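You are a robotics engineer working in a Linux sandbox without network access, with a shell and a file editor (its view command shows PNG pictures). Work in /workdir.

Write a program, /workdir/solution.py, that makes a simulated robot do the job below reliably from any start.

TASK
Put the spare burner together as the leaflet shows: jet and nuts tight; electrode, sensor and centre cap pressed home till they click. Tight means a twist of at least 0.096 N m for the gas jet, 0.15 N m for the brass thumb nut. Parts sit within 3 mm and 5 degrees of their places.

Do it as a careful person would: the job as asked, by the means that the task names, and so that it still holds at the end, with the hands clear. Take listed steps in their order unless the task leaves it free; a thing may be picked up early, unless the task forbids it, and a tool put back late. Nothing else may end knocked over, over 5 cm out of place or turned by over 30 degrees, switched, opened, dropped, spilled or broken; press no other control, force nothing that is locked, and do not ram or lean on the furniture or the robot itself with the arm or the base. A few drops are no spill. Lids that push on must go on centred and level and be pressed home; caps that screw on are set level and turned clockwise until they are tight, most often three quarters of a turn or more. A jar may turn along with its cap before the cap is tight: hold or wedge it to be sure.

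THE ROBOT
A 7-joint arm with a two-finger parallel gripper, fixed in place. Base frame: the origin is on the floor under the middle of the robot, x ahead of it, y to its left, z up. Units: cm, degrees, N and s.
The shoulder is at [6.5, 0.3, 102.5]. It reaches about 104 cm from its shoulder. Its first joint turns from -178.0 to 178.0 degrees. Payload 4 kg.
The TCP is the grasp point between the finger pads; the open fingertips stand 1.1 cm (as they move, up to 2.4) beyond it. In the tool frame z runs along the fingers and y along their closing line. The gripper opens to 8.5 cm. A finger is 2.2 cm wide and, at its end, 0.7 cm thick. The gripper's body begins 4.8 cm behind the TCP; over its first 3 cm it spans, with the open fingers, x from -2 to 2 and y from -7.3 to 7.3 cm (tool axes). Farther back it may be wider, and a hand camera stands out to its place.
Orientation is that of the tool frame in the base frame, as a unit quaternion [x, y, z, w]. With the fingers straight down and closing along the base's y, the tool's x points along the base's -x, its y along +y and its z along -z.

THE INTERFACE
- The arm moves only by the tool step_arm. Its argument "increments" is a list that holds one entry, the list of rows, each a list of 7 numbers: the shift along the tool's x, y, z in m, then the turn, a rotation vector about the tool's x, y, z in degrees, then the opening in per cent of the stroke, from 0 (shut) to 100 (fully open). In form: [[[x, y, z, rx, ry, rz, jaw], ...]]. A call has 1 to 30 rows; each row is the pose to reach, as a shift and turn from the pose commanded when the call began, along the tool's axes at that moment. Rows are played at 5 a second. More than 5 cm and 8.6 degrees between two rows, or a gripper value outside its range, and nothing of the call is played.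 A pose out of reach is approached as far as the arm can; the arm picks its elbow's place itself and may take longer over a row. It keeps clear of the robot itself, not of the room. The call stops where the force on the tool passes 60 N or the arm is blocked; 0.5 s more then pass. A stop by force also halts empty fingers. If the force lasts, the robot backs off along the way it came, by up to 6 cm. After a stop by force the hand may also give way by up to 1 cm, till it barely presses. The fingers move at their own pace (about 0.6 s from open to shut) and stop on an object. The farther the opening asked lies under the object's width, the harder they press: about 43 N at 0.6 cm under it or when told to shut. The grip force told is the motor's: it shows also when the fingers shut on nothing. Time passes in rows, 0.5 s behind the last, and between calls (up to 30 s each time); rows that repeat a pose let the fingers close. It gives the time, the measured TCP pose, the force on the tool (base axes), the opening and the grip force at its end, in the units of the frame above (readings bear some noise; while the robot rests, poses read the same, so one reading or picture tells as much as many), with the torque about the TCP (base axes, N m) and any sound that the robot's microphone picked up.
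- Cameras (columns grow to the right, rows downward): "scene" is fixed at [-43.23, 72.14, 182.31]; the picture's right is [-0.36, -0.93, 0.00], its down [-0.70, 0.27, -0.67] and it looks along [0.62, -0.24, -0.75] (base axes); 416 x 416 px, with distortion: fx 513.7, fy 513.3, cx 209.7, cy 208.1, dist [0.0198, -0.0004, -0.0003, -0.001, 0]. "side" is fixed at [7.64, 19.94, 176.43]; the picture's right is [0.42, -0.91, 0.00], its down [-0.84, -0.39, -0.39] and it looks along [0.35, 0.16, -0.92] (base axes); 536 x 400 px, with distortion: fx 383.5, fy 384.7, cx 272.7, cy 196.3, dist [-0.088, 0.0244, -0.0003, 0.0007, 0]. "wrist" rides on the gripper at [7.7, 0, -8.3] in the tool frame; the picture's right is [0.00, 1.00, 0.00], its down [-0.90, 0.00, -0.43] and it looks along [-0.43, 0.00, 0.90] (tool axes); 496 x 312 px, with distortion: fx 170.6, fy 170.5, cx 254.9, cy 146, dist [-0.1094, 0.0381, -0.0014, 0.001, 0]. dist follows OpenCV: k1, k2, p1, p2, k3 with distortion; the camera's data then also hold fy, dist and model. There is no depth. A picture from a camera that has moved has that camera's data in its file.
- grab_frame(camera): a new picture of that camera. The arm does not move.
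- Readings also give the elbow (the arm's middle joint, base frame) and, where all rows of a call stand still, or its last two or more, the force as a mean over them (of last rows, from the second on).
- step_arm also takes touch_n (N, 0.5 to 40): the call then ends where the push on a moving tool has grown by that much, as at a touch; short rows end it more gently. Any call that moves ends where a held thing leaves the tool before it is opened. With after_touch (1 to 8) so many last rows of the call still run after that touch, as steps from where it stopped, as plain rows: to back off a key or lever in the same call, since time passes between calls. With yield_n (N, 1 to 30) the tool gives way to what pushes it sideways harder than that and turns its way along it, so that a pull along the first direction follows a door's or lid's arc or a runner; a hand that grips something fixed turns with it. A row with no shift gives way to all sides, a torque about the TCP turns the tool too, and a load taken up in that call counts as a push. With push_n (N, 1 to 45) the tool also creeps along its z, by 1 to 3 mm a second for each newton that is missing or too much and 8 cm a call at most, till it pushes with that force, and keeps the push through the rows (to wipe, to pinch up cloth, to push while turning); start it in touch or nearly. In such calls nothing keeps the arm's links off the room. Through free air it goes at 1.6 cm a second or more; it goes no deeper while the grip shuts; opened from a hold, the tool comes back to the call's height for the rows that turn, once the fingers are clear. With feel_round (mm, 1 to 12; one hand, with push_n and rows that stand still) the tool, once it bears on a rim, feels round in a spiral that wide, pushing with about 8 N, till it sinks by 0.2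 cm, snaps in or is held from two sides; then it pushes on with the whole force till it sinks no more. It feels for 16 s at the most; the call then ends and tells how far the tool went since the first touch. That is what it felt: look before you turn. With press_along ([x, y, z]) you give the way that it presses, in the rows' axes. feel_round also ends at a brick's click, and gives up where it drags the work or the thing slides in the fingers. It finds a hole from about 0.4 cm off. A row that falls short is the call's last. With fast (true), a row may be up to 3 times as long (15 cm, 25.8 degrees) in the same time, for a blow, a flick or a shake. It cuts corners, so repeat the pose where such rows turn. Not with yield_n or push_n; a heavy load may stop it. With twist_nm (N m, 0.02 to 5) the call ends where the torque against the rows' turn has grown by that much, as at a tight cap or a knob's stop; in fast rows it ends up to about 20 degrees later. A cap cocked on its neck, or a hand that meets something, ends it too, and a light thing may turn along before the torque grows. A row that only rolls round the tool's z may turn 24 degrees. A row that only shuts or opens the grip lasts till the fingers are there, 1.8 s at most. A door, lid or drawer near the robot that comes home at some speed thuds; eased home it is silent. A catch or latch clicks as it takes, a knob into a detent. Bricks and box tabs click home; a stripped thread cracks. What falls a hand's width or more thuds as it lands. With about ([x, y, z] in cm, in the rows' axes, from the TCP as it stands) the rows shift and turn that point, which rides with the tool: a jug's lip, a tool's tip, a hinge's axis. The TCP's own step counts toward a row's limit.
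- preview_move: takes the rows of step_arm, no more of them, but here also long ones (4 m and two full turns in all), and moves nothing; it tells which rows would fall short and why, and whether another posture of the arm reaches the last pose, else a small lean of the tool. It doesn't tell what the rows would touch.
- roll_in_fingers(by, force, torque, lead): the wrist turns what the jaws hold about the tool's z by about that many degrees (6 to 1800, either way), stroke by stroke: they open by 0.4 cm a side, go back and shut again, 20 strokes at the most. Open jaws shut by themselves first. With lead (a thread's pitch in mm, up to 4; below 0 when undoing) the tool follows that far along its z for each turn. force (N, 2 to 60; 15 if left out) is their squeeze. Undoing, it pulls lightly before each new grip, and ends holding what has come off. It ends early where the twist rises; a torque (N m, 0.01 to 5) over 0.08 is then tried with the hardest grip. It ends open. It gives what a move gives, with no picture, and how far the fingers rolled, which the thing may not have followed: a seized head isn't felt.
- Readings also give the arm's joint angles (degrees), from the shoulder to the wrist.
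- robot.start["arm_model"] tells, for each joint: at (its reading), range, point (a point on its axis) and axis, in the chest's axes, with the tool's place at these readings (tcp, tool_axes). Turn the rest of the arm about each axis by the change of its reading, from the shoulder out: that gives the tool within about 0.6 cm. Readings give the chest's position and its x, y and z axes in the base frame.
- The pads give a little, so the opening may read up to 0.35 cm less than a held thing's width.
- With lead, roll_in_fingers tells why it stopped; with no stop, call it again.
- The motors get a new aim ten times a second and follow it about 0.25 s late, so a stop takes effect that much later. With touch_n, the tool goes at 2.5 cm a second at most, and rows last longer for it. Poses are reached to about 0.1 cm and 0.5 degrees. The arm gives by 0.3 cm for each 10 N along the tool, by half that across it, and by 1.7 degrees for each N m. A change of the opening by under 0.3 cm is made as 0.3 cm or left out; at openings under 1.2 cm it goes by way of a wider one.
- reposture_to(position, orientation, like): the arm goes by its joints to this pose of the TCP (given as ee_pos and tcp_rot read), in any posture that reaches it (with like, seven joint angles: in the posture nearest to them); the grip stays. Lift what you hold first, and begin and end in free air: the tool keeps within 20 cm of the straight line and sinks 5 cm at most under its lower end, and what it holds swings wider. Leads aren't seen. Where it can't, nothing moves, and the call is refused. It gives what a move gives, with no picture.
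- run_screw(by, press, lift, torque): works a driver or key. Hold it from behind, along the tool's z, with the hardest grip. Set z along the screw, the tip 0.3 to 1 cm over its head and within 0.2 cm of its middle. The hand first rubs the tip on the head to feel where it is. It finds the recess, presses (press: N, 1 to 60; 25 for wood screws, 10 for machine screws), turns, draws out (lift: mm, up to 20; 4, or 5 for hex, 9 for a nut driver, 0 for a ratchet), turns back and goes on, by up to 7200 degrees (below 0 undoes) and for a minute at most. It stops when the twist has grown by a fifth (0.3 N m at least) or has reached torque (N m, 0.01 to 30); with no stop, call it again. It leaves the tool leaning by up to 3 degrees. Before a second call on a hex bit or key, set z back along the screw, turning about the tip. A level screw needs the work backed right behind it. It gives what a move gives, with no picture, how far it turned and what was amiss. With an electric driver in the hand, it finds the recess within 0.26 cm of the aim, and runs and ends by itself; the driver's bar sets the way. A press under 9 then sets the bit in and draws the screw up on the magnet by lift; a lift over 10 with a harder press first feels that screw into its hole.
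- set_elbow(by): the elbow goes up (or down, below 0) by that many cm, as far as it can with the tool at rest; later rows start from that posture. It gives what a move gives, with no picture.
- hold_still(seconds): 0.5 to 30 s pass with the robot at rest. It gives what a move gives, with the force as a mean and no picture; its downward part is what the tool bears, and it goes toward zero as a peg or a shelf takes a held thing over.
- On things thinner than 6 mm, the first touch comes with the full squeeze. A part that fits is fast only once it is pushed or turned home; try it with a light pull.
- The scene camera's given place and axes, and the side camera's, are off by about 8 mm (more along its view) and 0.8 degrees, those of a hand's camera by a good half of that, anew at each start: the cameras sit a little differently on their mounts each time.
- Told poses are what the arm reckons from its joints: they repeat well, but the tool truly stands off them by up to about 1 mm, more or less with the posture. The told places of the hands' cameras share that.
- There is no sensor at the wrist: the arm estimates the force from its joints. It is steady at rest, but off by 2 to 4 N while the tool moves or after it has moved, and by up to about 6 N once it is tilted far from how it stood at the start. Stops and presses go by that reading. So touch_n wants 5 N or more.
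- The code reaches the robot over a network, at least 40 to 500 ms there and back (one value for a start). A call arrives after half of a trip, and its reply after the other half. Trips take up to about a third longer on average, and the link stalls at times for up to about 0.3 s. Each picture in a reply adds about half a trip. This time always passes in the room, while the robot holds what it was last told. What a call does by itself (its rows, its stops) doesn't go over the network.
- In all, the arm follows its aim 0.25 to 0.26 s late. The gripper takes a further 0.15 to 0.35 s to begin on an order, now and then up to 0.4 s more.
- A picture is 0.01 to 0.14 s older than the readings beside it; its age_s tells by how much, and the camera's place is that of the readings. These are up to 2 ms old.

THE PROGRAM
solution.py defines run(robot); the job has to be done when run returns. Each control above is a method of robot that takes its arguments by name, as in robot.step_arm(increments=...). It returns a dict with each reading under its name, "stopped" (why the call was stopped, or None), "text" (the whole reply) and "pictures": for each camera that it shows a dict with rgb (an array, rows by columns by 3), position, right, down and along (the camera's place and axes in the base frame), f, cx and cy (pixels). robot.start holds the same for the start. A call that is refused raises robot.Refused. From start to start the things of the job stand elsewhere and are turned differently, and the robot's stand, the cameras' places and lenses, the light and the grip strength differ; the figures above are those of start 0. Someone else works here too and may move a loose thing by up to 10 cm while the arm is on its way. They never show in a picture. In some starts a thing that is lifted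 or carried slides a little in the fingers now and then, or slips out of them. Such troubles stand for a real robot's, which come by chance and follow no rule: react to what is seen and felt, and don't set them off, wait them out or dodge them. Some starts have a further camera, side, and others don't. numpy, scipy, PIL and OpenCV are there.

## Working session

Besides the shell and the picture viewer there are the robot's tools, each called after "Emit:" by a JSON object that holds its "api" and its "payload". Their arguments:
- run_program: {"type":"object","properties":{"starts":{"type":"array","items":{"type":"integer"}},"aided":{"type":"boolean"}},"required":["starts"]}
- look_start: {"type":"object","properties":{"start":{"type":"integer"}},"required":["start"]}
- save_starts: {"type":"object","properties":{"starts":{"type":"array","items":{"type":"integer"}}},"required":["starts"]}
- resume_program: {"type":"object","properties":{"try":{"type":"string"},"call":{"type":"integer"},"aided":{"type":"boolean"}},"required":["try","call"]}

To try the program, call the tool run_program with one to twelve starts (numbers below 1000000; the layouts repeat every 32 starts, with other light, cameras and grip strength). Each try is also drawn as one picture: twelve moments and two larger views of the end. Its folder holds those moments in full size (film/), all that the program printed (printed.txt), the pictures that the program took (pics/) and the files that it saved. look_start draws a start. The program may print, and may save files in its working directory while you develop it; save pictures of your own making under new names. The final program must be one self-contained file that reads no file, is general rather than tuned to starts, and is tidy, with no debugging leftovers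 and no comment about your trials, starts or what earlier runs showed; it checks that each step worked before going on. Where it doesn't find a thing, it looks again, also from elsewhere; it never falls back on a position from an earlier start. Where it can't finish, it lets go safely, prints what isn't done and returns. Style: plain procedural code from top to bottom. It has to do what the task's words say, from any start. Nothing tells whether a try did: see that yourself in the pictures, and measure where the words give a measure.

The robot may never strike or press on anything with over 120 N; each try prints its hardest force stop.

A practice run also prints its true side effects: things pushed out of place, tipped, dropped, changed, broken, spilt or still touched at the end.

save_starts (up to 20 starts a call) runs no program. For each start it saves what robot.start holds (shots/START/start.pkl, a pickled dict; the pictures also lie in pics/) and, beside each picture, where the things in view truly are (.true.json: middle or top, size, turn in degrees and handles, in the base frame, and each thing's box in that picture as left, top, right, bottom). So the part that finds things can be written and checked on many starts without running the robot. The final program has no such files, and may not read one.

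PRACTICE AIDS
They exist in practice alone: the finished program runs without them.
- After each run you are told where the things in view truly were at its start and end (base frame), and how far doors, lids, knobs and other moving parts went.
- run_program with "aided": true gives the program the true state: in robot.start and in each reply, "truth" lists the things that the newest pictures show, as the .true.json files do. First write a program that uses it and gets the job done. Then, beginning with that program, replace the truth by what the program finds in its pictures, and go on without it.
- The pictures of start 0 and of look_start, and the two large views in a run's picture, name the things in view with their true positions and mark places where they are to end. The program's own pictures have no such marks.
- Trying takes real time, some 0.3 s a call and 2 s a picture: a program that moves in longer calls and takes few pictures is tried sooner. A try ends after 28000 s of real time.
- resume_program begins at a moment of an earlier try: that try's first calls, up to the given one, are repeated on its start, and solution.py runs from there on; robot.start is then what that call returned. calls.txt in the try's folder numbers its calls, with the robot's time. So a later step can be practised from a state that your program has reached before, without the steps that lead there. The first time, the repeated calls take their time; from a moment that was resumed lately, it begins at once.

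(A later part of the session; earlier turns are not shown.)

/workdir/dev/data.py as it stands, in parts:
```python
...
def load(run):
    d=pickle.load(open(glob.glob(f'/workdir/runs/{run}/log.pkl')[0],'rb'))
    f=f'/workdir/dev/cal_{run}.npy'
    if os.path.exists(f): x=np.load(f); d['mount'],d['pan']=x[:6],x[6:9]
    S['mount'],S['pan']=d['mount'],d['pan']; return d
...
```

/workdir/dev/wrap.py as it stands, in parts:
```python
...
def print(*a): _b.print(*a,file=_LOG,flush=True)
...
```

Emit:
{"api": "run_program", "payload": {"starts": [112,113,114,115,116,117,118,119,120,121,122,123]}}

```text
start 112: the program ran to its end; ended at 954 s after 444 calls; force stops 0; side effects: none; picture: runs/038_start112/film.png
truly, at the start (base frame, cm): air sleeve middle [39.6, 21.7, 75.4], turned 63.0 degrees; burner ring middle [19.1, 67.5, 75.5], turned 49.0 degrees; spark guard middle [40.7, 28.9, 77.1], turned -110.0 degrees; gas jet middle [29.7, 32.8, 74.9], turned 145.0 degrees; centre cap middle [55.9, 56.1, 74.7], turned -59.0 degrees; spark electrode middle [54.9, 47.4, 77.0], turned -52.0 degrees; flame sensor middle [58.3, 43.0, 77.1], turned -52.0 degrees; brass thumb nut middle [2.6, 57.2, 75.1], turned -58.0 degrees; brass thumb nut middle [14.7, 53.4, 75.1], turned 101.0 degrees; probe holder middle [56.6, 45.2, 75.0], turned -52.0 degrees
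truly, at the end (base frame, cm): air sleeve middle [34.6, 53.4, 76.3], turned 78.0 degrees; burner ring middle [34.6, 53.4, 79.3], turned -45.0 degrees; spark guard middle [29.1, 47.8, 78.0], turned -94.0 degrees; gas jet middle [34.7, 53.4, 76.4], turned 134.0 degrees; centre cap middle [34.6, 53.4, 80.9], turned 16.0 degrees; spark electrode middle [29.2, 47.8, 78.0], turned -53.0 degrees; flame sensor middle [40.2, 58.9, 78.1], turned -52.0 degrees; brass thumb nut middle [40.5, 47.6, 79.2], turned -84.0 degrees; brass thumb nut middle [28.9, 59.2, 79.2], turned 85.0 degrees; burner pan middle [34.7, 53.4, 76.5], turned -45.0 degrees; probe holder middle [56.6, 45.2, 75.0], turned -52.0 degrees; burner leaflet middle [38.9, 83.0, 87.3], turned -45.0 degrees
The burner is put together.

start 113: the program ran to its end; ended at 1011 s after 458 calls; force stops 0; side effects: none; picture: runs/038_start113/film.png
truly, at the start (base frame, cm): air sleeve middle [63.4, 28.4, 75.4], turned 11.0 degrees; burner ring middle [31.1, 59.6, 75.5], turned 50.0 degrees; spark guard middle [61.0, 22.4, 77.1], turned 87.0 degrees; gas jet middle [30.3, 39.4, 74.9], turned 172.0 degrees; centre cap middle [54.0, 20.5, 74.7], turned -119.0 degrees; spark electrode middle [67.2, 40.0, 77.0], turned -12.0 degrees; flame sensor middle [72.7, 38.8, 77.1], turned -12.0 degrees; brass thumb nut middle [24.8, 44.8, 75.1], turned -47.0 degrees; brass thumb nut middle [46.3, 29.0, 75.1], turned 44.0 degrees; lamp board middle [10.5, 76.3, 74.8], turned -45.0 degrees; burner pan middle [49.7, 48.4, 76.5], turned -45.0 degrees
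truly, at the end (base frame, cm): air sleeve middle [49.8, 48.3, 76.3], turned 11.0 degrees; burner ring middle [49.6, 48.3, 79.3], turned -45.0 degrees; spark guard middle [44.2, 42.8, 78.0], turned 87.0 degrees; gas jet middle [49.7, 48.4, 76.4], turned 165.0 degrees; centre cap middle [49.6, 48.3, 80.9], turned -104.0 degrees; spark electrode middle [44.2, 42.9, 78.0], turned -12.0 degrees; flame sensor middle [55.3, 53.8, 78.1], turned -12.0 degrees; brass thumb nut middle [43.9, 54.2, 79.2], turned -52.0 degrees; brass thumb nut middle [55.5, 42.5, 79.2], turned 45.0 degrees; burner pan middle [49.7, 48.4, 76.5], turned -45.0 degrees; probe holder middle [69.9, 39.5, 75.0], turned -12.0 degrees; burner leaflet middle [53.9, 78.0, 87.3], turned -45.0 degrees
The burner is put together.

start 114: the program ran to its end; ended at 1008 s after 509 calls; force stops 0; side effects: none; picture: runs/038_start114/film.png
truly, at the start (base frame, cm): air sleeve middle [60.1, 44.2, 75.4], turned -150.0 degrees; burner ring middle [25.4, 69.2, 75.5], turned 42.0 degrees; spark guard middle [52.9, 38.4, 77.1], turned -48.0 degrees; gas jet middle [34.4, 34.5, 74.9], turned -39.0 degrees; centre cap middle [41.1, 26.0, 74.7], turned 47.0 degrees; spark electrode middle [60.8, 56.0, 77.0], turned -47.0 degrees; flame sensor middle [64.6, 51.9, 77.1], turned -47.0 degrees; brass thumb nut middle [21.1, 49.0, 75.1], turned 47.0 degrees; brass thumb nut middle [28.9, 33.2, 75.1], turned -31.0 degrees
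truly, at the end (base frame, cm): air sleeve middle [39.7, 53.5, 76.3], turned -136.0 degrees; burner ring middle [39.7, 53.4, 79.3], turned -45.0 degrees; spark guard middle [34.2, 47.9, 78.0], turned -63.0 degrees; gas jet middle [39.8, 53.4, 76.4], turned -45.0 degrees; centre cap middle [39.7, 53.4, 80.9], turned 44.0 degrees; spark electrode middle [34.2, 47.9, 78.0], turned 28.0 degrees; flame sensor middle [45.3, 58.9, 78.1], turned -23.0 degrees; brass thumb nut middle [34.0, 59.2, 79.2], turned 47.0 degrees; brass thumb nut middle [45.6, 47.6, 79.2], turned 23.0 degrees; burner pan middle [39.8, 53.4, 76.5], turned -45.0 degrees; probe holder middle [62.7, 54.0, 75.0], turned -48.0 degrees; burner leaflet middle [43.9, 83.0, 87.3], turned -45.0 degrees
The burner is put together.

start 115: the program ran to its end; ended at 1116 s after 543 calls; force stops 0; side effects: none; picture: runs/038_start115/film.png
truly, at the start (base frame, cm): air sleeve middle [44.9, -18.6, 75.4], turned -133.0 degrees; burner ring middle [49.7, 26.1, 75.5], turned 0.0 degrees; spark guard middle [41.3, -10.2, 77.1], turned -68.0 degrees; gas jet middle [51.5, -16.3, 74.9], turned -135.0 degrees; centre cap middle [33.7, -15.7, 74.7], turned 162.0 degrees; spark electrode middle [62.9, -10.9, 77.0], turned -89.0 degrees; flame sensor middle [63.0, -16.5, 77.1], turned -89.0 degrees; brass thumb nut middle [29.8, -2.3, 75.1], turned 127.0 degrees; brass thumb nut middle [27.1, 19.6, 75.1], turned -116.0 degrees; burner pan middle [48.2, 6.1, 76.5], turned -90.0 degrees; probe holder middle [63.0, -13.7, 75.0], turned -89.0 degrees; burner leaflet middle [72.0, 24.1, 87.3], turned -90.0 degrees
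truly, at the end (base frame, cm): air sleeve middle [48.2, 6.0, 76.3], turned -148.0 degrees; burner ring middle [48.2, 6.1, 79.3], turned -90.0 degrees; spark guard middle [40.4, 6.1, 78.0], turned -68.0 degrees; gas jet middle [48.2, 6.1, 76.4], turned -120.0 degrees; centre cap middle [48.2, 6.1, 80.9], turned 162.0 degrees; spark electrode middle [40.4, 6.1, 78.0], turned -90.0 degrees; flame sensor middle [56.0, 6.1, 78.1], turned -128.0 degrees; brass thumb nut middle [48.2, 14.3, 79.2], turned 102.0 degrees; brass thumb nut middle [48.2, -2.1, 79.2], turned -141.0 degrees; burner pan middle [48.2, 6.1, 76.5], turned -90.0 degrees; probe holder middle [63.0, -13.7, 75.0], turned -89.0 degrees; burner leaflet middle [72.0, 24.1, 87.3], turned -90.0 degrees
The burner is put together.

start 116: the program ran to its end; ended at 1006 s after 478 calls; force stops 0; side effects: none; picture: runs/038_start116/film.png
truly, at the start (base frame, cm): air sleeve middle [50.1, 29.1, 75.4], turned -164.0 degrees; burner ring middle [28.7, 64.6, 75.5], turned 48.0 degrees; spark guard middle [44.4, 28.2, 77.1], turned 74.0 degrees; gas jet middle [24.0, 47.2, 74.9], turned 59.0 degrees; centre cap middle [42.6, 19.9, 74.7], turned 93.0 degrees; spark electrode middle [62.3, 38.3, 77.0], turned -10.0 degrees; flame sensor middle [67.8, 37.4, 77.1], turned -10.0 degrees; brass thumb nut middle [35.8, 28.2, 75.1], turned -107.0 degrees; brass thumb nut middle [50.0, 22.8, 75.1], turned 80.0 degrees
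truly, at the end (base frame, cm): air sleeve middle [44.8, 48.3, 76.3], turned -89.0 degrees; burner ring middle [44.8, 48.4, 79.3], turned -45.0 degrees; spark guard middle [39.3, 42.9, 78.0], turned 59.0 degrees; gas jet middle [44.8, 48.4, 76.4], turned 60.0 degrees; centre cap middle [44.8, 48.4, 80.9], turned 94.0 degrees; spark electrode middle [39.2, 42.9, 78.0], turned -8.0 degrees; flame sensor middle [50.3, 53.9, 78.1], turned -8.0 degrees; brass thumb nut middle [39.0, 54.2, 79.2], turned -71.0 degrees; brass thumb nut middle [50.6, 42.6, 79.2], turned 80.0 degrees; burner pan middle [44.8, 48.4, 76.5], turned -45.0 degrees; probe holder middle [65.1, 37.9, 75.0], turned -10.0 degrees; burner leaflet middle [48.9, 78.0, 87.3], turned -45.0 degrees
The burner is put together.

start 117: the program ran to its end; ended at 1067 s after 460 calls; force stops 0; side effects: none; picture: runs/038_start117/film.png
truly, at the start (base frame, cm): air sleeve middle [42.8, 28.2, 75.4], turned -89.0 degrees; burner ring middle [21.6, 69.0, 75.5], turned 43.0 degrees; spark guard middle [56.1, 39.6, 77.1], turned -108.0 degrees; gas jet middle [45.2, 33.8, 74.9], turned -44.0 degrees; centre cap middle [29.6, 27.7, 74.7], turned 53.0 degrees; spark electrode middle [53.7, 49.5, 77.0], turned -11.0 degrees; flame sensor middle [59.2, 48.4, 77.1], turned -11.0 degrees; brass thumb nut middle [9.3, 50.1, 75.1], turned 34.0 degrees; brass thumb nut middle [16.6, 45.4, 75.1], turned -157.0 degrees; burner pan middle [34.7, 53.4, 76.5], turned -45.0 degrees; probe holder middle [56.5, 49.0, 75.0], turned -11.0 degrees
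truly, at the end (base frame, cm): air sleeve middle [34.7, 53.4, 76.3], turned -88.0 degrees; burner ring middle [34.7, 53.3, 79.3], turned -45.0 degrees; spark guard middle [29.3, 47.7, 78.0], turned -137.0 degrees; gas jet middle [34.7, 53.4, 76.4], turned -45.0 degrees; centre cap middle [34.7, 53.3, 80.9], turned -157.0 degrees; spark electrode middle [29.2, 47.8, 78.0], turned -11.0 degrees; flame sensor middle [40.2, 58.9, 78.1], turned -3.0 degrees; brass thumb nut middle [40.5, 47.6, 79.2], turned 7.0 degrees; brass thumb nut middle [28.9, 59.1, 79.2], turned -156.0 degrees; burner pan middle [34.7, 53.4, 76.5], turned -45.0 degrees; probe holder middle [56.5, 49.0, 75.0], turned -11.0 degrees; burner leaflet middle [39.4, 79.7, 87.3], turned -51.0 degrees
The burner is put together.

start 118: the program ran to its end; ended at 1214 s after 623 calls; force stops 0; side effects: none; picture: runs/038_start118/film.png
truly, at the start (base frame, cm): air sleeve middle [30.6, 33.3, 75.4], turned -158.0 degrees; burner ring middle [15.3, 65.5, 75.5], turned 9.0 degrees; spark guard middle [51.5, 34.6, 77.1], turned -27.0 degrees; gas jet middle [36.3, 27.2, 74.9], turned -41.0 degrees; centre cap middle [38.4, 33.7, 74.7], turned 110.0 degrees; spark electrode middle [55.9, 52.2, 77.0], turned -61.0 degrees; flame sensor middle [58.6, 47.3, 77.1], turned -61.0 degrees; brass thumb nut middle [11.0, 51.4, 75.1], turned -95.0 degrees; brass thumb nut middle [15.7, 49.5, 75.1], turned 40.0 degrees
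truly, at the end (base frame, cm): air sleeve middle [34.8, 53.4, 76.3], turned -159.0 degrees; burner ring middle [34.7, 53.4, 79.3], turned -45.0 degrees; spark guard middle [29.3, 48.0, 78.0], turned -54.0 degrees; gas jet middle [34.7, 53.4, 76.4], turned -45.0 degrees; centre cap middle [34.7, 53.4, 80.9], turned -130.0 degrees; spark electrode middle [29.2, 47.9, 78.0], turned -61.0 degrees; flame sensor middle [40.3, 58.9, 78.1], turned -61.0 degrees; brass thumb nut middle [28.9, 59.2, 79.2], turned -110.0 degrees; brass thumb nut middle [40.5, 47.6, 79.2], turned 29.0 degrees; burner pan middle [34.7, 53.4, 76.5], turned -45.0 degrees; probe holder middle [57.2, 49.8, 75.0], turned -61.0 degrees; burner leaflet middle [38.9, 83.0, 87.3], turned -45.0 degrees
The burner is put together.

start 119: the program ran to its end; ended at 1158 s after 519 calls; force stops 0; side effects: none; picture: runs/038_start119/film.png
truly, at the start (base frame, cm): air sleeve middle [65.9, -18.2, 75.4], turned -6.0 degrees; burner ring middle [49.7, 27.5, 75.5], turned 1.0 degrees; spark guard middle [38.9, -21.2, 77.1], turned -19.0 degrees; gas jet middle [32.4, -6.8, 74.9], turned 138.0 degrees; centre cap middle [31.4, -14.9, 74.7], turned 124.0 degrees; spark electrode middle [56.7, -10.6, 77.0], turned -90.0 degrees; flame sensor middle [56.7, -16.2, 77.1], turned -90.0 degrees; brass thumb nut middle [36.5, 36.7, 75.1], turned 96.0 degrees; brass thumb nut middle [30.4, 23.3, 75.1], turned 37.0 degrees; probe holder middle [56.7, -13.4, 75.0], turned -90.0 degrees; burner pan middle [48.2, 6.1, 76.5], turned -90.0 degrees
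truly, at the end (base frame, cm): air sleeve middle [48.2, 6.2, 76.3], turned 99.0 degrees; burner ring middle [48.2, 6.2, 79.3], turned -90.0 degrees; spark guard middle [40.3, 6.2, 78.0], turned -18.0 degrees; gas jet middle [48.2, 6.1, 76.4], turned 135.0 degrees; centre cap middle [48.2, 6.2, 80.9], turned 140.0 degrees; spark electrode middle [40.4, 6.2, 78.0], turned -15.0 degrees; flame sensor middle [56.0, 6.1, 78.1], turned -60.0 degrees; brass thumb nut middle [48.2, -2.1, 79.2], turned 63.0 degrees; brass thumb nut middle [48.2, 14.3, 79.2], turned 67.0 degrees; burner pan middle [48.2, 6.1, 76.5], turned -90.0 degrees; probe holder middle [56.7, -13.4, 75.0], turned -91.0 degrees; burner leaflet middle [71.9, 23.1, 87.3], turned -96.0 degrees
The burner is put together.

start 120: the program ran to its end; ended at 990 s after 453 calls; force stops 0; side effects: none; picture: runs/038_start120/film.png
truly, at the start (base frame, cm): air sleeve middle [52.2, 42.0, 75.4], turned 125.0 degrees; burner ring middle [11.8, 68.8, 75.5], turned 17.0 degrees; spark guard middle [42.4, 44.7, 77.1], turned -70.0 degrees; gas jet middle [25.3, 31.3, 74.9], turned -42.0 degrees; centre cap middle [35.2, 32.3, 74.7], turned 64.0 degrees; spark electrode middle [49.3, 52.7, 77.0], turned -34.0 degrees; flame sensor middle [53.9, 49.5, 77.1], turned -34.0 degrees; brass thumb nut middle [4.3, 48.8, 75.1], turned 155.0 degrees; brass thumb nut middle [20.0, 35.1, 75.1], turned -44.0 degrees
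truly, at the end (base frame, cm): air sleeve middle [29.6, 53.4, 76.3], turned 125.0 degrees; burner ring middle [29.6, 53.4, 79.3], turned -45.0 degrees; spark guard middle [24.2, 47.9, 78.0], turned -56.0 degrees; gas jet middle [29.7, 53.4, 76.4], turned -45.0 degrees; centre cap middle [29.6, 53.4, 80.9], turned 79.0 degrees; spark electrode middle [24.2, 47.8, 78.0], turned -35.0 degrees; flame sensor middle [35.2, 58.9, 78.1], turned -7.0 degrees; brass thumb nut middle [35.5, 47.6, 79.2], turned 158.0 degrees; brass thumb nut middle [23.9, 59.2, 79.2], turned -42.0 degrees; burner pan middle [29.7, 53.4, 76.5], turned -45.0 degrees; probe holder middle [51.5, 51.0, 75.0], turned -34.0 degrees; burner leaflet middle [33.9, 83.0, 87.3], turned -45.0 degrees
The burner is put together.

start 121: the program ran to its end; ended at 981 s after 450 calls; force stops 0; side effects: none; picture: runs/038_start121/film.png
truly, at the start (base frame, cm): air sleeve middle [54.7, 36.7, 75.4], turned 29.0 degrees; burner ring middle [21.7, 63.6, 75.5], turned 45.0 degrees; spark guard middle [33.7, 32.7, 77.1], turned -45.0 degrees; gas jet middle [35.3, 27.3, 74.9], turned -125.0 degrees; centre cap middle [35.2, 20.6, 74.7], turned -9.0 degrees; spark electrode middle [57.1, 49.4, 77.0], turned -54.0 degrees; flame sensor middle [60.4, 44.8, 77.1], turned -54.0 degrees; brass thumb nut middle [4.8, 58.9, 75.1], turned 142.0 degrees; brass thumb nut middle [14.3, 36.9, 75.1], turned -59.0 degrees; burner pan middle [34.7, 48.4, 76.5], turned -45.0 degrees; probe holder middle [58.7, 47.1, 75.0], turned -54.0 degrees
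truly, at the end (base frame, cm): air sleeve middle [34.7, 48.3, 76.3], turned 44.0 degrees; burner ring middle [34.7, 48.3, 79.3], turned -45.0 degrees; spark guard middle [29.3, 42.9, 78.0], turned -59.0 degrees; gas jet middle [34.7, 48.4, 76.4], turned -119.0 degrees; centre cap middle [34.7, 48.3, 80.9], turned 36.0 degrees; spark electrode middle [29.2, 42.9, 78.0], turned -24.0 degrees; flame sensor middle [40.2, 53.9, 78.1], turned 6.0 degrees; brass thumb nut middle [40.5, 42.6, 79.2], turned 145.0 degrees; brass thumb nut middle [28.9, 54.2, 79.2], turned -64.0 degrees; burner pan middle [34.7, 48.4, 76.5], turned -45.0 degrees; probe holder middle [58.7, 47.1, 75.0], turned -54.0 degrees; burner leaflet middle [37.8, 77.7, 87.3], turned -43.0 degrees
The burner is put together.

start 122: the program ran to its end; ended at 1098 s after 574 calls; force stops 0; side effects: none; picture: runs/038_start122/film.png
truly, at the start (base frame, cm): air sleeve middle [34.3, 25.5, 75.4], turned 2.0 degrees; burner ring middle [26.6, 63.6, 75.5], turned 45.0 degrees; spark guard middle [46.9, 17.0, 77.1], turned -112.0 degrees; gas jet middle [13.6, 48.5, 74.9], turned 168.0 degrees; centre cap middle [49.4, 28.0, 74.7], turned 133.0 degrees; spark electrode middle [58.4, 43.0, 77.0], turned -52.0 degrees; flame sensor middle [61.9, 38.6, 77.1], turned -52.0 degrees; brass thumb nut middle [20.9, 45.4, 75.1], turned -22.0 degrees; brass thumb nut middle [39.5, 22.2, 75.1], turned 103.0 degrees
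truly, at the end (base frame, cm): air sleeve middle [39.7, 48.5, 76.3], turned -12.0 degrees; burner ring middle [39.9, 48.4, 79.3], turned -45.0 degrees; spark guard middle [34.2, 43.0, 78.0], turned -112.0 degrees; gas jet middle [39.8, 48.5, 76.4], turned 136.0 degrees; centre cap middle [39.9, 48.4, 80.9], turned 122.0 degrees; spark electrode middle [34.3, 42.9, 78.0], turned -52.0 degrees; flame sensor middle [45.3, 54.0, 78.1], turned -34.0 degrees; brass thumb nut middle [34.0, 54.2, 79.2], turned -24.0 degrees; brass thumb nut middle [45.6, 42.7, 79.2], turned 53.0 degrees; burner pan middle [39.8, 48.5, 76.5], turned -45.0 degrees; probe holder middle [60.2, 40.8, 75.0], turned -52.0 degrees; burner leaflet middle [44.1, 75.1, 87.3], turned -48.0 degrees
The burner is put together.

start 123: the program ran to its end; ended at 1221 s after 659 calls; force stops 0; side effects: none; picture: runs/038_start123/film.png
truly, at the start (base frame, cm): air sleeve middle [46.9, 30.6, 75.4], turned 132.0 degrees; burner ring middle [21.6, 68.7, 75.5], turned 43.0 degrees; spark guard middle [63.1, 54.5, 77.1], turned -91.0 degrees; gas jet middle [14.9, 46.1, 74.9], turned 147.0 degrees; centre cap middle [36.6, 29.6, 74.7], turned -116.0 degrees; spark electrode middle [54.7, 49.3, 77.0], turned -70.0 degrees; flame sensor middle [56.5, 44.0, 77.1], turned -70.0 degrees; brass thumb nut middle [30.3, 32.9, 75.1], turned 170.0 degrees; brass thumb nut middle [0.3, 59.7, 75.1], turned 37.0 degrees; burner pan middle [34.7, 53.4, 76.5], turned -45.0 degrees; probe holder middle [55.6, 46.6, 75.0], turned -70.0 degrees; burner leaflet middle [39.6, 80.5, 87.3], turned -50.0 degrees
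truly, at the end (base frame, cm): air sleeve middle [34.6, 53.4, 76.3], turned 132.0 degrees; burner ring middle [34.6, 53.3, 79.3], turned -45.0 degrees; spark guard middle [29.1, 47.8, 78.0], turned -90.0 degrees; gas jet middle [34.6, 53.4, 76.4], turned 136.0 degrees; centre cap middle [34.6, 53.3, 80.9], turned -98.0 degrees; spark electrode middle [29.2, 47.8, 78.0], turned -70.0 degrees; flame sensor middle [40.1, 58.9, 78.1], turned -63.0 degrees; brass thumb nut middle [40.5, 47.6, 79.2], turned -110.0 degrees; brass thumb nut middle [28.8, 59.2, 79.2], turned 4.0 degrees; burner pan middle [34.6, 53.4, 76.5], turned -45.0 degrees; probe holder middle [55.6, 46.7, 75.0], turned -70.0 degrees; burner leaflet middle [39.6, 80.5, 87.3], turned -50.0 degrees
The burner is put together.
```

```bash
cd /workdir; python3 - <<'E'
import glob,re,json,numpy as np
for r in sorted(glob.glob('runs/038_start1*')):
    fs=sorted(glob.glob(r+'/pics/*_wrist.json'),key=lambda f:int(re.findall(r'/(\d+)_',f)[-1]))
    out=[]
    for f in fs[18:]:
        d=json.load(open(f)); p=d.get('position') or d.get('pos')
        out.append(f"{int(re.findall(r'/(\d+)_',f)[-1])}:{p[2]-74:.0f}")
    print(r[-3:],len(fs),'rolls',open(r+'/calls.txt').read().count('roll_in'),' '.join(out))
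E
```

```text
112 53 rolls 8 78:19 81:13 90:18 124:15 129:20 133:19 136:14 144:19 162:15 166:19 170:17 177:20 216:19 219:19 226:22 266:19 271:15 279:20 307:19 312:19 315:14 322:19 354:18 359:20 363:19 366:14 373:19 404:18 409:19 412:10 419:16 446:19 450:18 458:24 485:19
113 54 rolls 8 77:19 80:13 89:18 123:15 130:20 133:19 136:15 144:19 163:15 168:19 171:18 179:21 215:20 218:20 226:23 265:19 269:15 278:20 306:19 310:19 313:14 321:19 353:18 359:20 362:19 365:14 372:19 402:18 409:20 412:19 415:13 422:19 463:19 466:18 473:24 501:19
114 62 rolls 8 82:19 85:13 94:18 127:15 131:19 134:14 139:26 142:26 145:26 148:26 153:26 156:26 160:26 163:26 166:19 170:16 177:21 196:17 202:20 206:14 214:17 274:19 277:20 284:23 329:19 334:16 342:21 367:20 371:19 374:14 382:19 415:18 419:19 422:14 430:19 461:18 468:20 471:19 474:13 481:19 510:19 513:18 521:24 552:19
115 70 rolls 8 76:19 81:13 91:26 96:26 100:26 104:26 110:26 114:26 117:26 120:26 124:19 127:19 131:19 134:19 139:18 143:18 149:18 154:18 159:19 162:13 170:18 202:15 208:20 213:19 216:14 223:19 242:15 248:19 251:19 258:21 294:20 297:16 304:19 361:19 364:15 372:20 399:19 403:19 407:13 414:18 446:18 451:19 455:14 463:19 510:18 514:19 517:13 524:19 550:19 553:18 561:24 591:19
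116 64 rolls 8 72:19 75:13 84:18 118:15 125:20 130:20 134:19 137:14 144:19 165:15 169:19 172:17 180:20 215:19 218:19 226:22 268:19 272:15 280:20 304:18 308:19 311:14 320:19 352:18 358:20 361:19 364:14 372:19 402:18 407:19 410:13 414:26 417:26 420:26 423:26 428:26 432:26 435:26 438:26 441:19 445:13 452:19 480:19 483:18 491:24 519:19
117 52 rolls 8 81:19 84:13 93:18 126:15 130:19 134:14 141:19 161:15 165:19 169:17 176:20 213:19 216:19 223:22 284:19 287:15 295:20 321:19 325:19 328:14 336:19 368:18 374:20 378:19 382:14 391:19 420:18 426:19 430:13 438:19 467:19 470:18 477:24 506:19
118 91 rolls 8 81:19 84:14 93:18 127:15 133:20 136:19 139:14 147:19 170:15 174:19 177:19 185:21 220:19 223:19 231:22 271:19 274:15 279:26 282:26 286:26 289:26 293:26 296:26 299:26 303:26 306:19 309:16 317:21 343:20 348:19 351:14 360:18 364:18 369:18 374:18 378:19 382:14 393:26 397:26 402:26 405:26 410:26 413:26 416:26 419:26 422:19 426:19 430:19 433:19 437:18 442:18 447:18 452:18 457:19 461:14 469:19 499:18 505:20 510:18 514:18 519:18 524:18 528:19 532:14 539:19 567:18 571:19 574:13 583:19 610:19 613:18 620:24 672:19
119 70 rolls 8 79:19 82:13 91:18 123:15 128:21 133:12 141:16 160:12 164:19 168:17 176:20 224:19 228:17 236:20 277:19 282:15 290:20 314:19 318:19 322:14 329:19 360:18 365:19 368:14 373:26 377:26 381:26 386:26 391:26 395:26 398:26 401:26 404:19 407:14 415:19 444:18 449:19 454:13 462:19 490:19 496:26 499:26 502:26 505:26 510:26 514:26 517:26 520:26 523:19 527:18 536:24 565:19
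120 52 rolls 8 73:19 76:13 85:18 119:15 125:20 128:19 131:14 139:19 158:15 163:19 166:17 174:20 212:19 215:19 223:22 264:19 267:15 275:20 301:19 305:19 308:14 317:19 349:18 353:19 357:14 365:19 397:18 402:19 405:13 412:19 456:19 459:18 466:24 495:19
121 52 rolls 8 73:19 76:13 85:18 118:15 122:19 125:14 133:19 152:15 157:20 160:19 164:18 171:21 209:19 213:19 220:22 260:19 263:15 270:20 298:18 302:19 305:14 312:19 344:18 349:19 352:14 360:19 390:18 395:19 398:13 406:19 450:19 453:18 460:24 491:19
122 80 rolls 8 72:19 75:13 84:18 119:15 124:20 128:19 131:14 137:26 141:26 145:26 149:26 154:26 157:26 160:26 163:26 167:19 170:14 177:19 197:15 201:19 204:17 212:20 249:19 252:17 259:20 320:19 323:15 330:20 354:19 359:19 362:14 369:19 401:18 405:19 408:14 415:19 463:18 467:19 470:13 479:26 482:26 485:26 488:26 493:26 497:26 501:26 504:26 507:19 510:19 514:19 517:19 521:18 525:18 530:18 535:18 540:19 543:13 550:19 576:19 579:18 587:24 617:19
123 85 rolls 8 73:19 77:14 85:18 117:15 123:20 126:19 129:14 137:19 156:15 161:19 164:17 172:20 208:19 211:17 219:20 282:19 285:15 294:20 320:19 324:19 327:14 336:19 368:19 372:20 377:20 388:18 392:18 397:18 403:18 407:19 410:14 417:19 448:18 453:20 459:26 462:26 465:26 468:26 474:26 477:26 480:26 483:26 486:19 489:19 493:19 497:19 501:18 506:18 511:18 516:18 520:11 547:18 552:18 557:18 562:18 568:16 576:15 605:18 611:20 614:19 618:13 625:19 657:20 661:13 670:19 702:14 706:20
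```

```bash
cd /workdir; cat > dev/sheet.py <<'E'
import cv2,numpy as np,sys
def sheet(batch,rows,out):
    ims=[]
    for r,ids in rows:
        for i in ids:
            im=cv2.imread(f'runs/{batch}_start{r}/pics/{i:03d}_wrist.png'); cv2.putText(im,f'{r}:{i}',(5,20),0,0.7,(0,255,255),2); ims.append(im)
    while len(ims)%4: ims.append(np.zeros_like(ims[0]))
    cv2.imwrite(out,np.vstack([np.hstack(ims[i:i+4]) for i in range(0,len(ims),4)]))
E
python3 - <<'E'
import sys; sys.path.insert(0,'dev')
from sheet import sheet
sheet('038',[('114',(131,134,139,166)),('115',(76,81,139,159)),('116',(407,410,414,441)),('119',(365,368,404,490)),('122',(128,131,467,470)),('122',(479,521,530,540))],'dev/v.png')
sheet('038',[('118',(271,274,306,348)),('118',(351,360,378,382)),('118',(437,457,505,510)),('123',(368,372,377,388)),('123',(407,448,453,501)),('123',(520,547,568,576)),],'dev/v2.png')
E
```

```text
(no output)
```

View /workdir/dev/v.png

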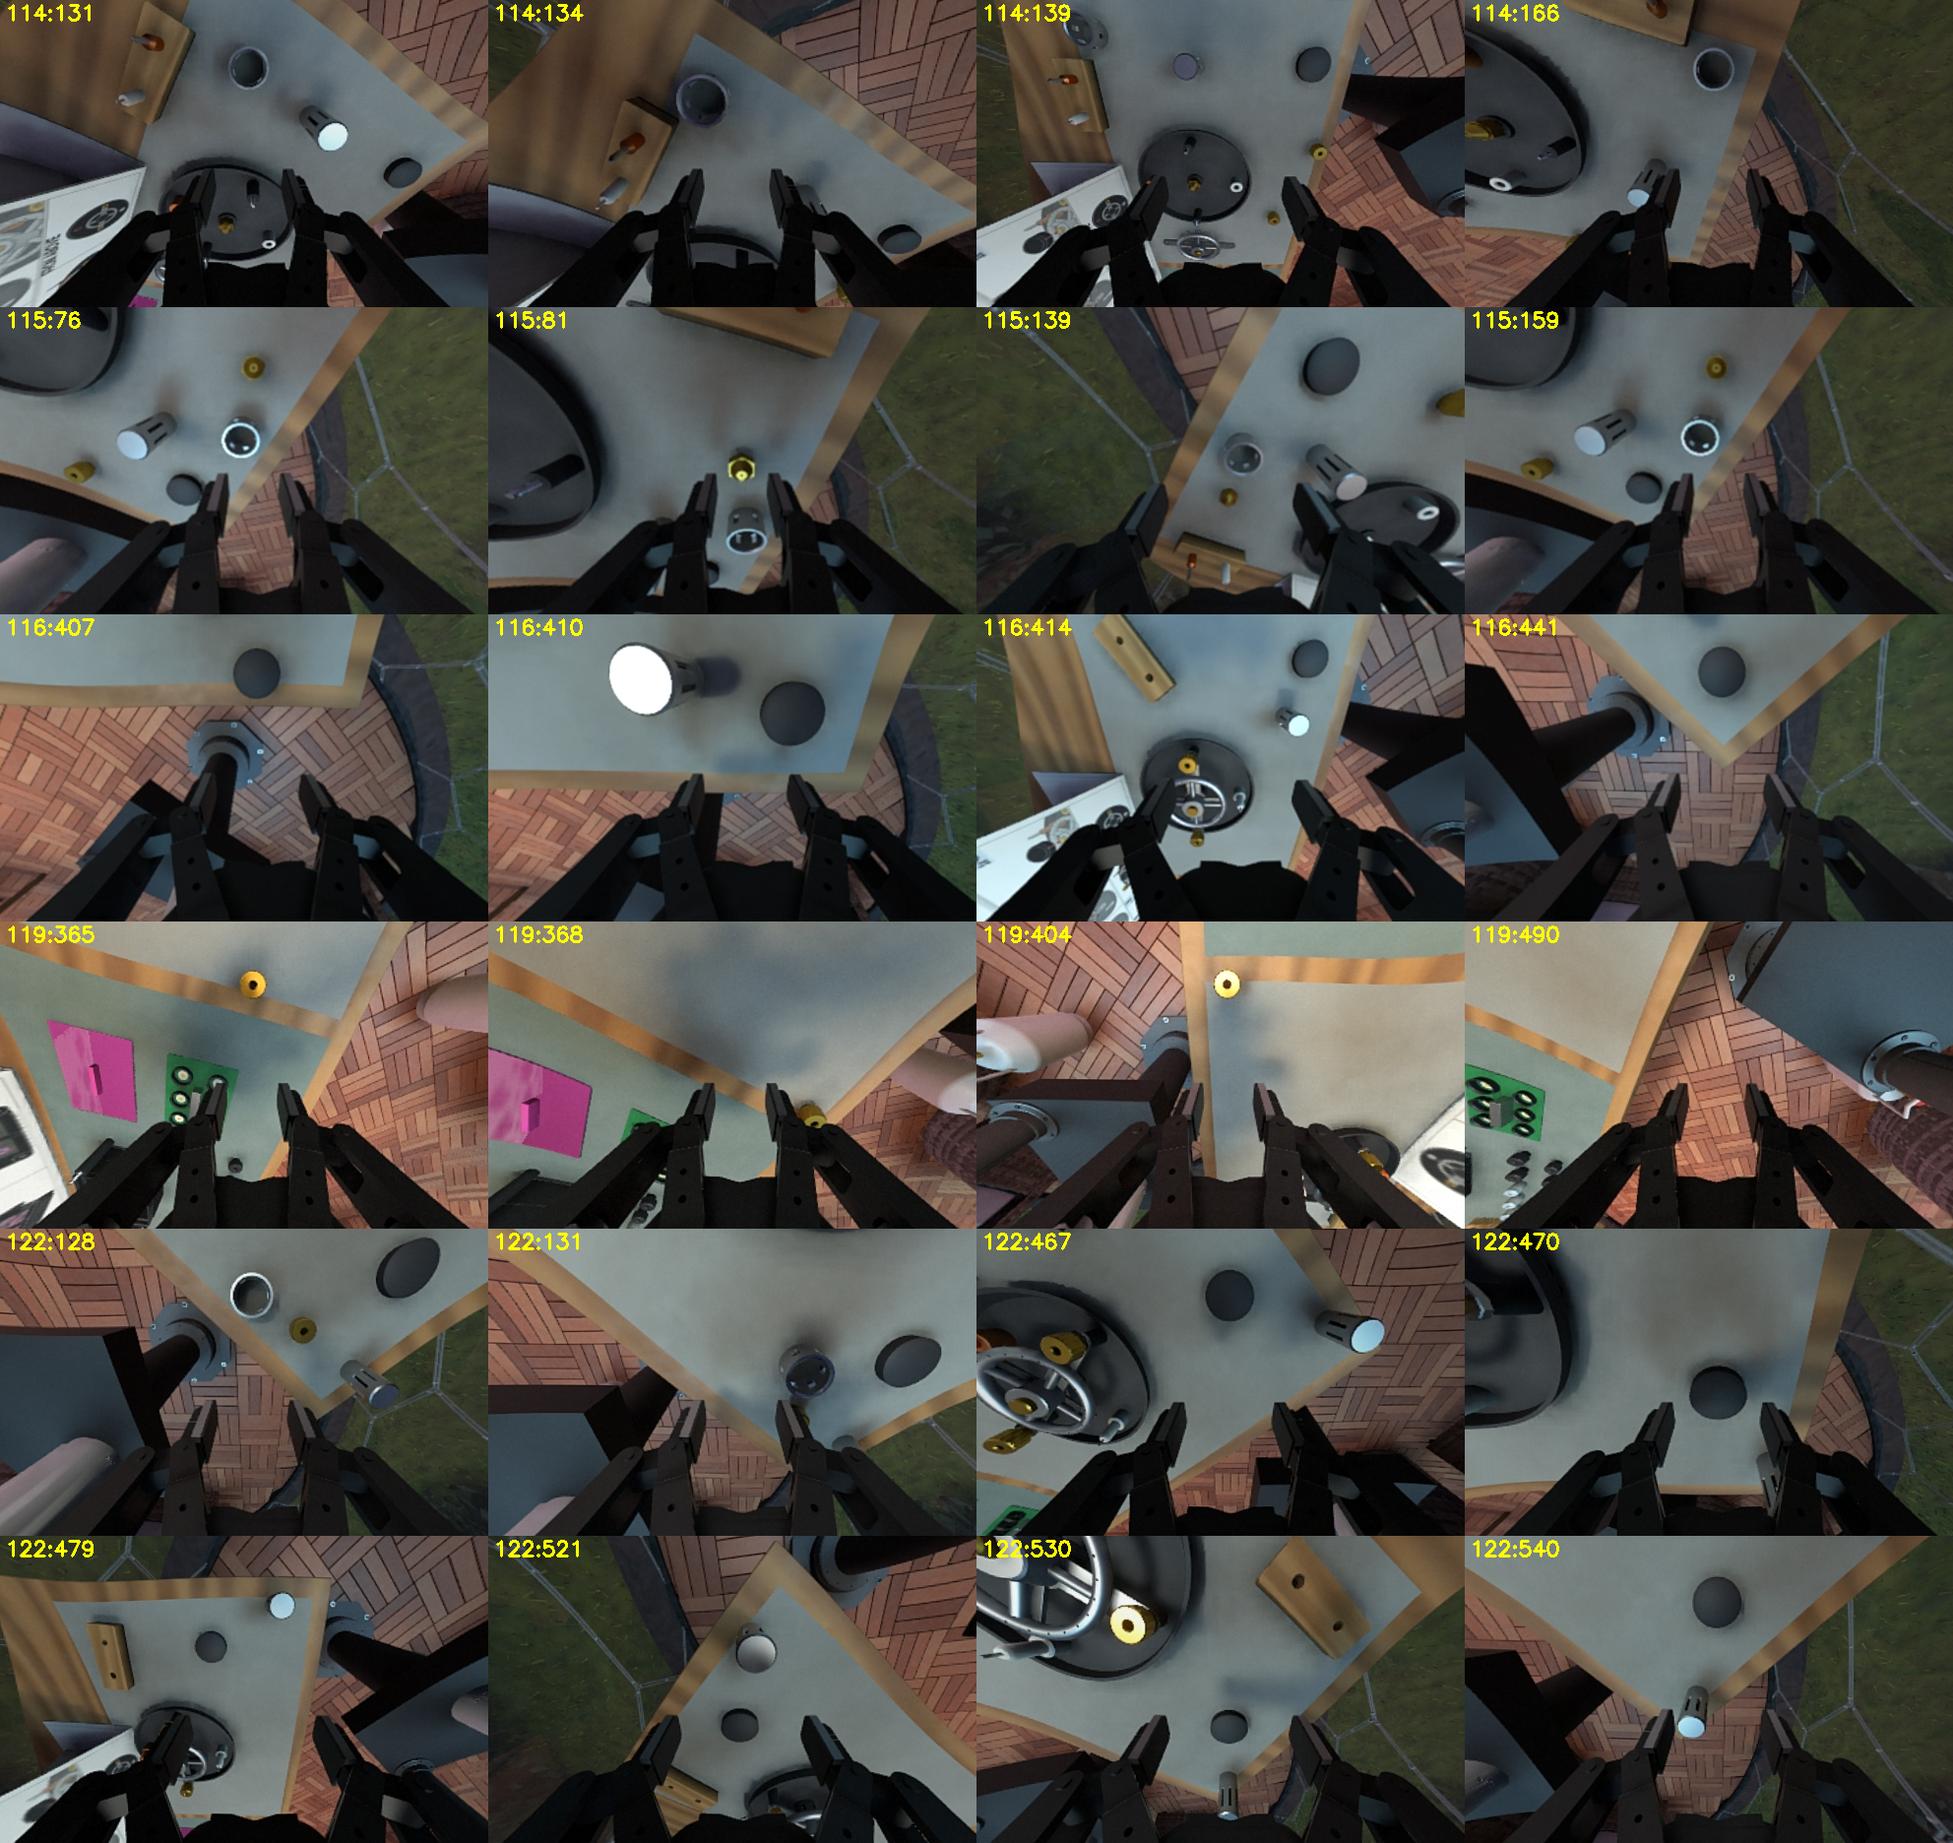

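View /workdir/dev/v2.png

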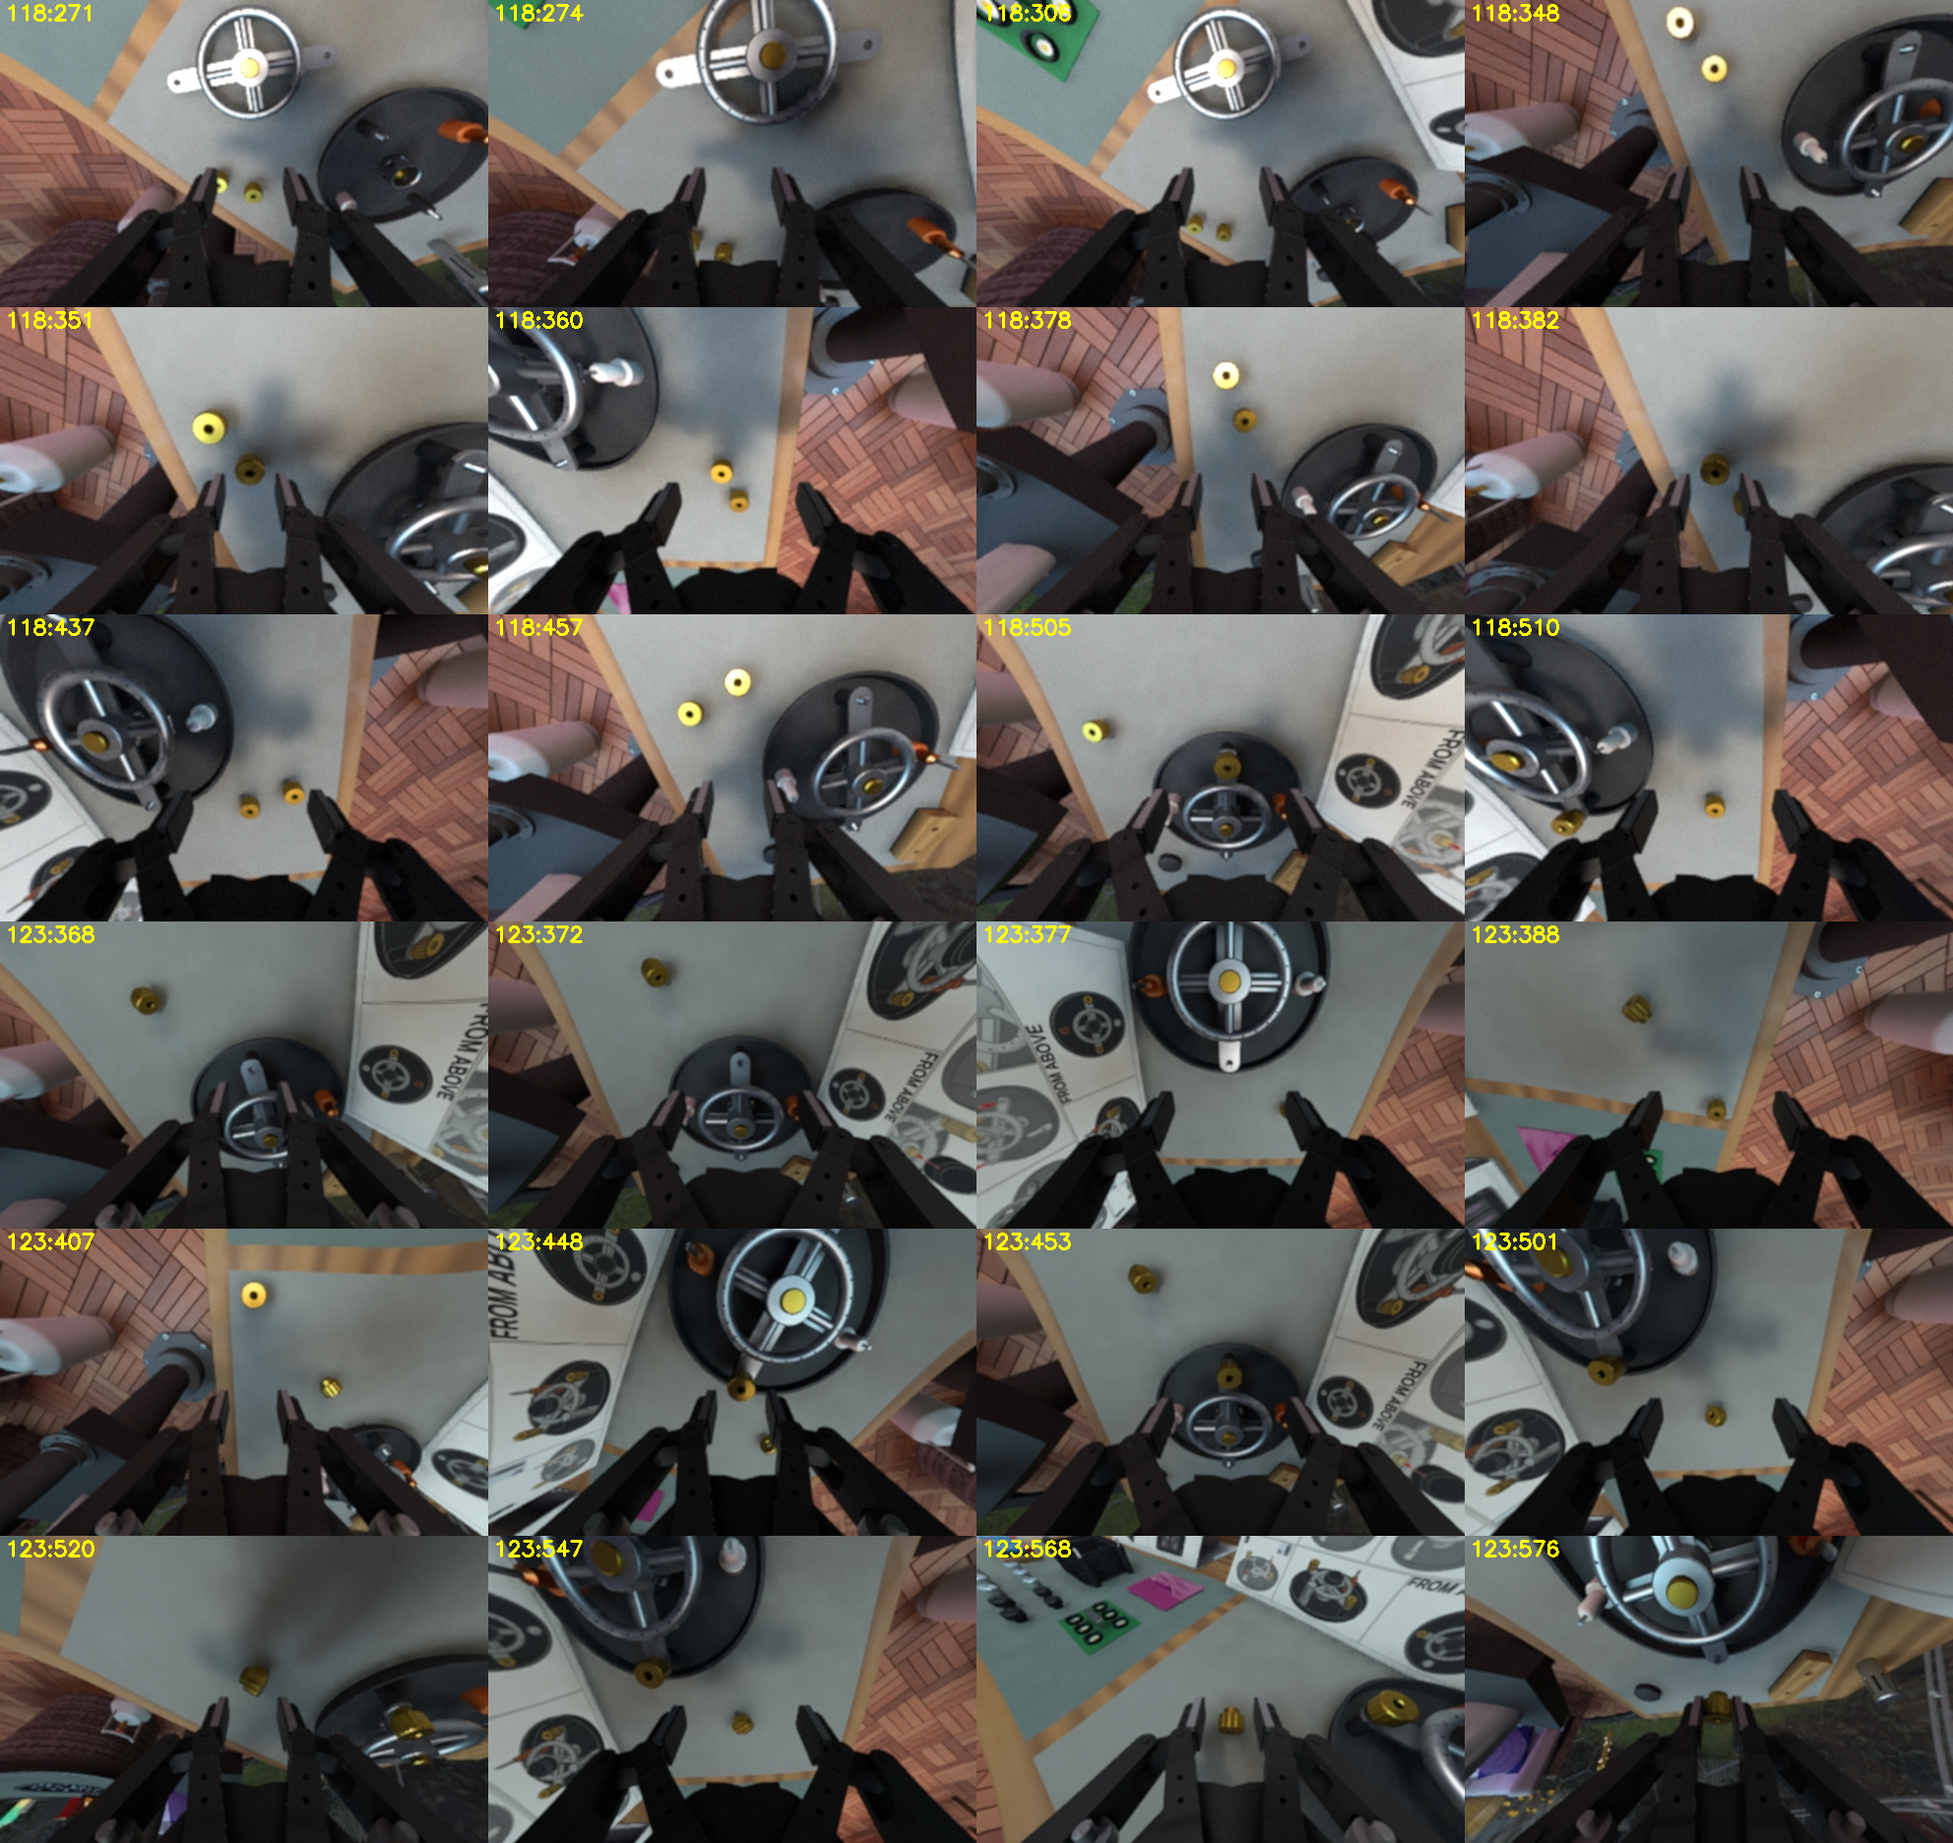

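```bash
cd /workdir; grep -n grab_frame runs/038_start123/calls.txt | sed -n 36,48p | tr '\n' ';'; echo; sed -n 288,345p runs/038_start123/calls.txt | tr '\n' ';'; python3 - <<'E'
import cv2,numpy as np
ims=[]
for r,i in [('123',324),('123',327),('123',336),('123',368),('123',410),('123',417)]:
    im=cv2.imread(f'runs/038_start{r}/pics/{i:03d}_wrist.png'); im=cv2.resize(im,None,fx=1.8,fy=1.8,interpolation=cv2.INTER_CUBIC); im=np.clip(im*1.4,0,255).astype(np.uint8); cv2.putText(im,f'{r}:{i}',(5,20),0,0.7,(0,255,255),2); ims.append(im)
cv2.imwrite('dev/v.png',np.vstack([np.hstack(ims[i:i+2]) for i in range(0,len(ims),2)]))
E
```

```text
287:287 415.6 s grab_frame;291:291 420.7 s grab_frame;294:294 423.7 s grab_frame;302:302 434.9 s grab_frame;333:333 468.3 s grab_frame;337:337 472.0 s grab_frame;342:342 481.2 s grab_frame;352:352 493.8 s grab_frame;356:356 499.0 s grab_frame;361:361 505.9 s grab_frame;366:366 512.2 s grab_frame;370:370 517.7 s grab_frame;373:373 520.7 s grab_frame;
288 416.7 s step_arm;289 419.7 s step_arm;290 420.6 s step_arm;291 420.7 s grab_frame;292 422.3 s step_arm;293 423.5 s step_arm;294 423.7 s grab_frame;295 425.6 s step_arm;296 427.2 s step_arm;297 428.4 s step_arm;298 429.7 s step_arm;299 432.5 s step_arm;300 433.9 s set_elbow;301 434.8 s step_arm;302 434.9 s grab_frame;303 436.2 s step_arm;304 437.0 s step_arm;305 438.9 s step_arm;306 439.7 s step_arm;307 440.5 s step_arm;308 441.4 s step_arm;309 442.2 s step_arm;310 443.1 s step_arm;311 444.1 s step_arm;312 444.9 s step_arm;313 445.8 s step_arm;314 446.6 s step_arm;315 447.4 s step_arm;316 448.3 s step_arm;317 449.1 s step_arm;318 450.2 s step_arm;319 451.7 s step_arm;320 452.9 s step_arm;321 453.8 s step_arm;322 454.7 s step_arm;323 456.3 s step_arm;324 457.8 s step_arm;325 459.4 s step_arm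;326 460.4 s step_arm;327 461.3 s step_arm;328 462.2 s step_arm;329 463.9 s step_arm;330 465.5 s step_arm;331 467.1 s step_arm;332 468.2 s step_arm;333 468.3 s grab_frame;334 469.3 s step_arm;335 471.0 s step_arm;336 471.9 s step_arm;337 472.0 s grab_frame;338 477.4 s step_arm;339 478.6 s step_arm;340 480.2 s set_elbow;341 481.1 s step_arm;342 481.2 s grab_frame;343 483.2 s step_arm;344 484.0 s step_arm;345 485.6 s step_arm;
```

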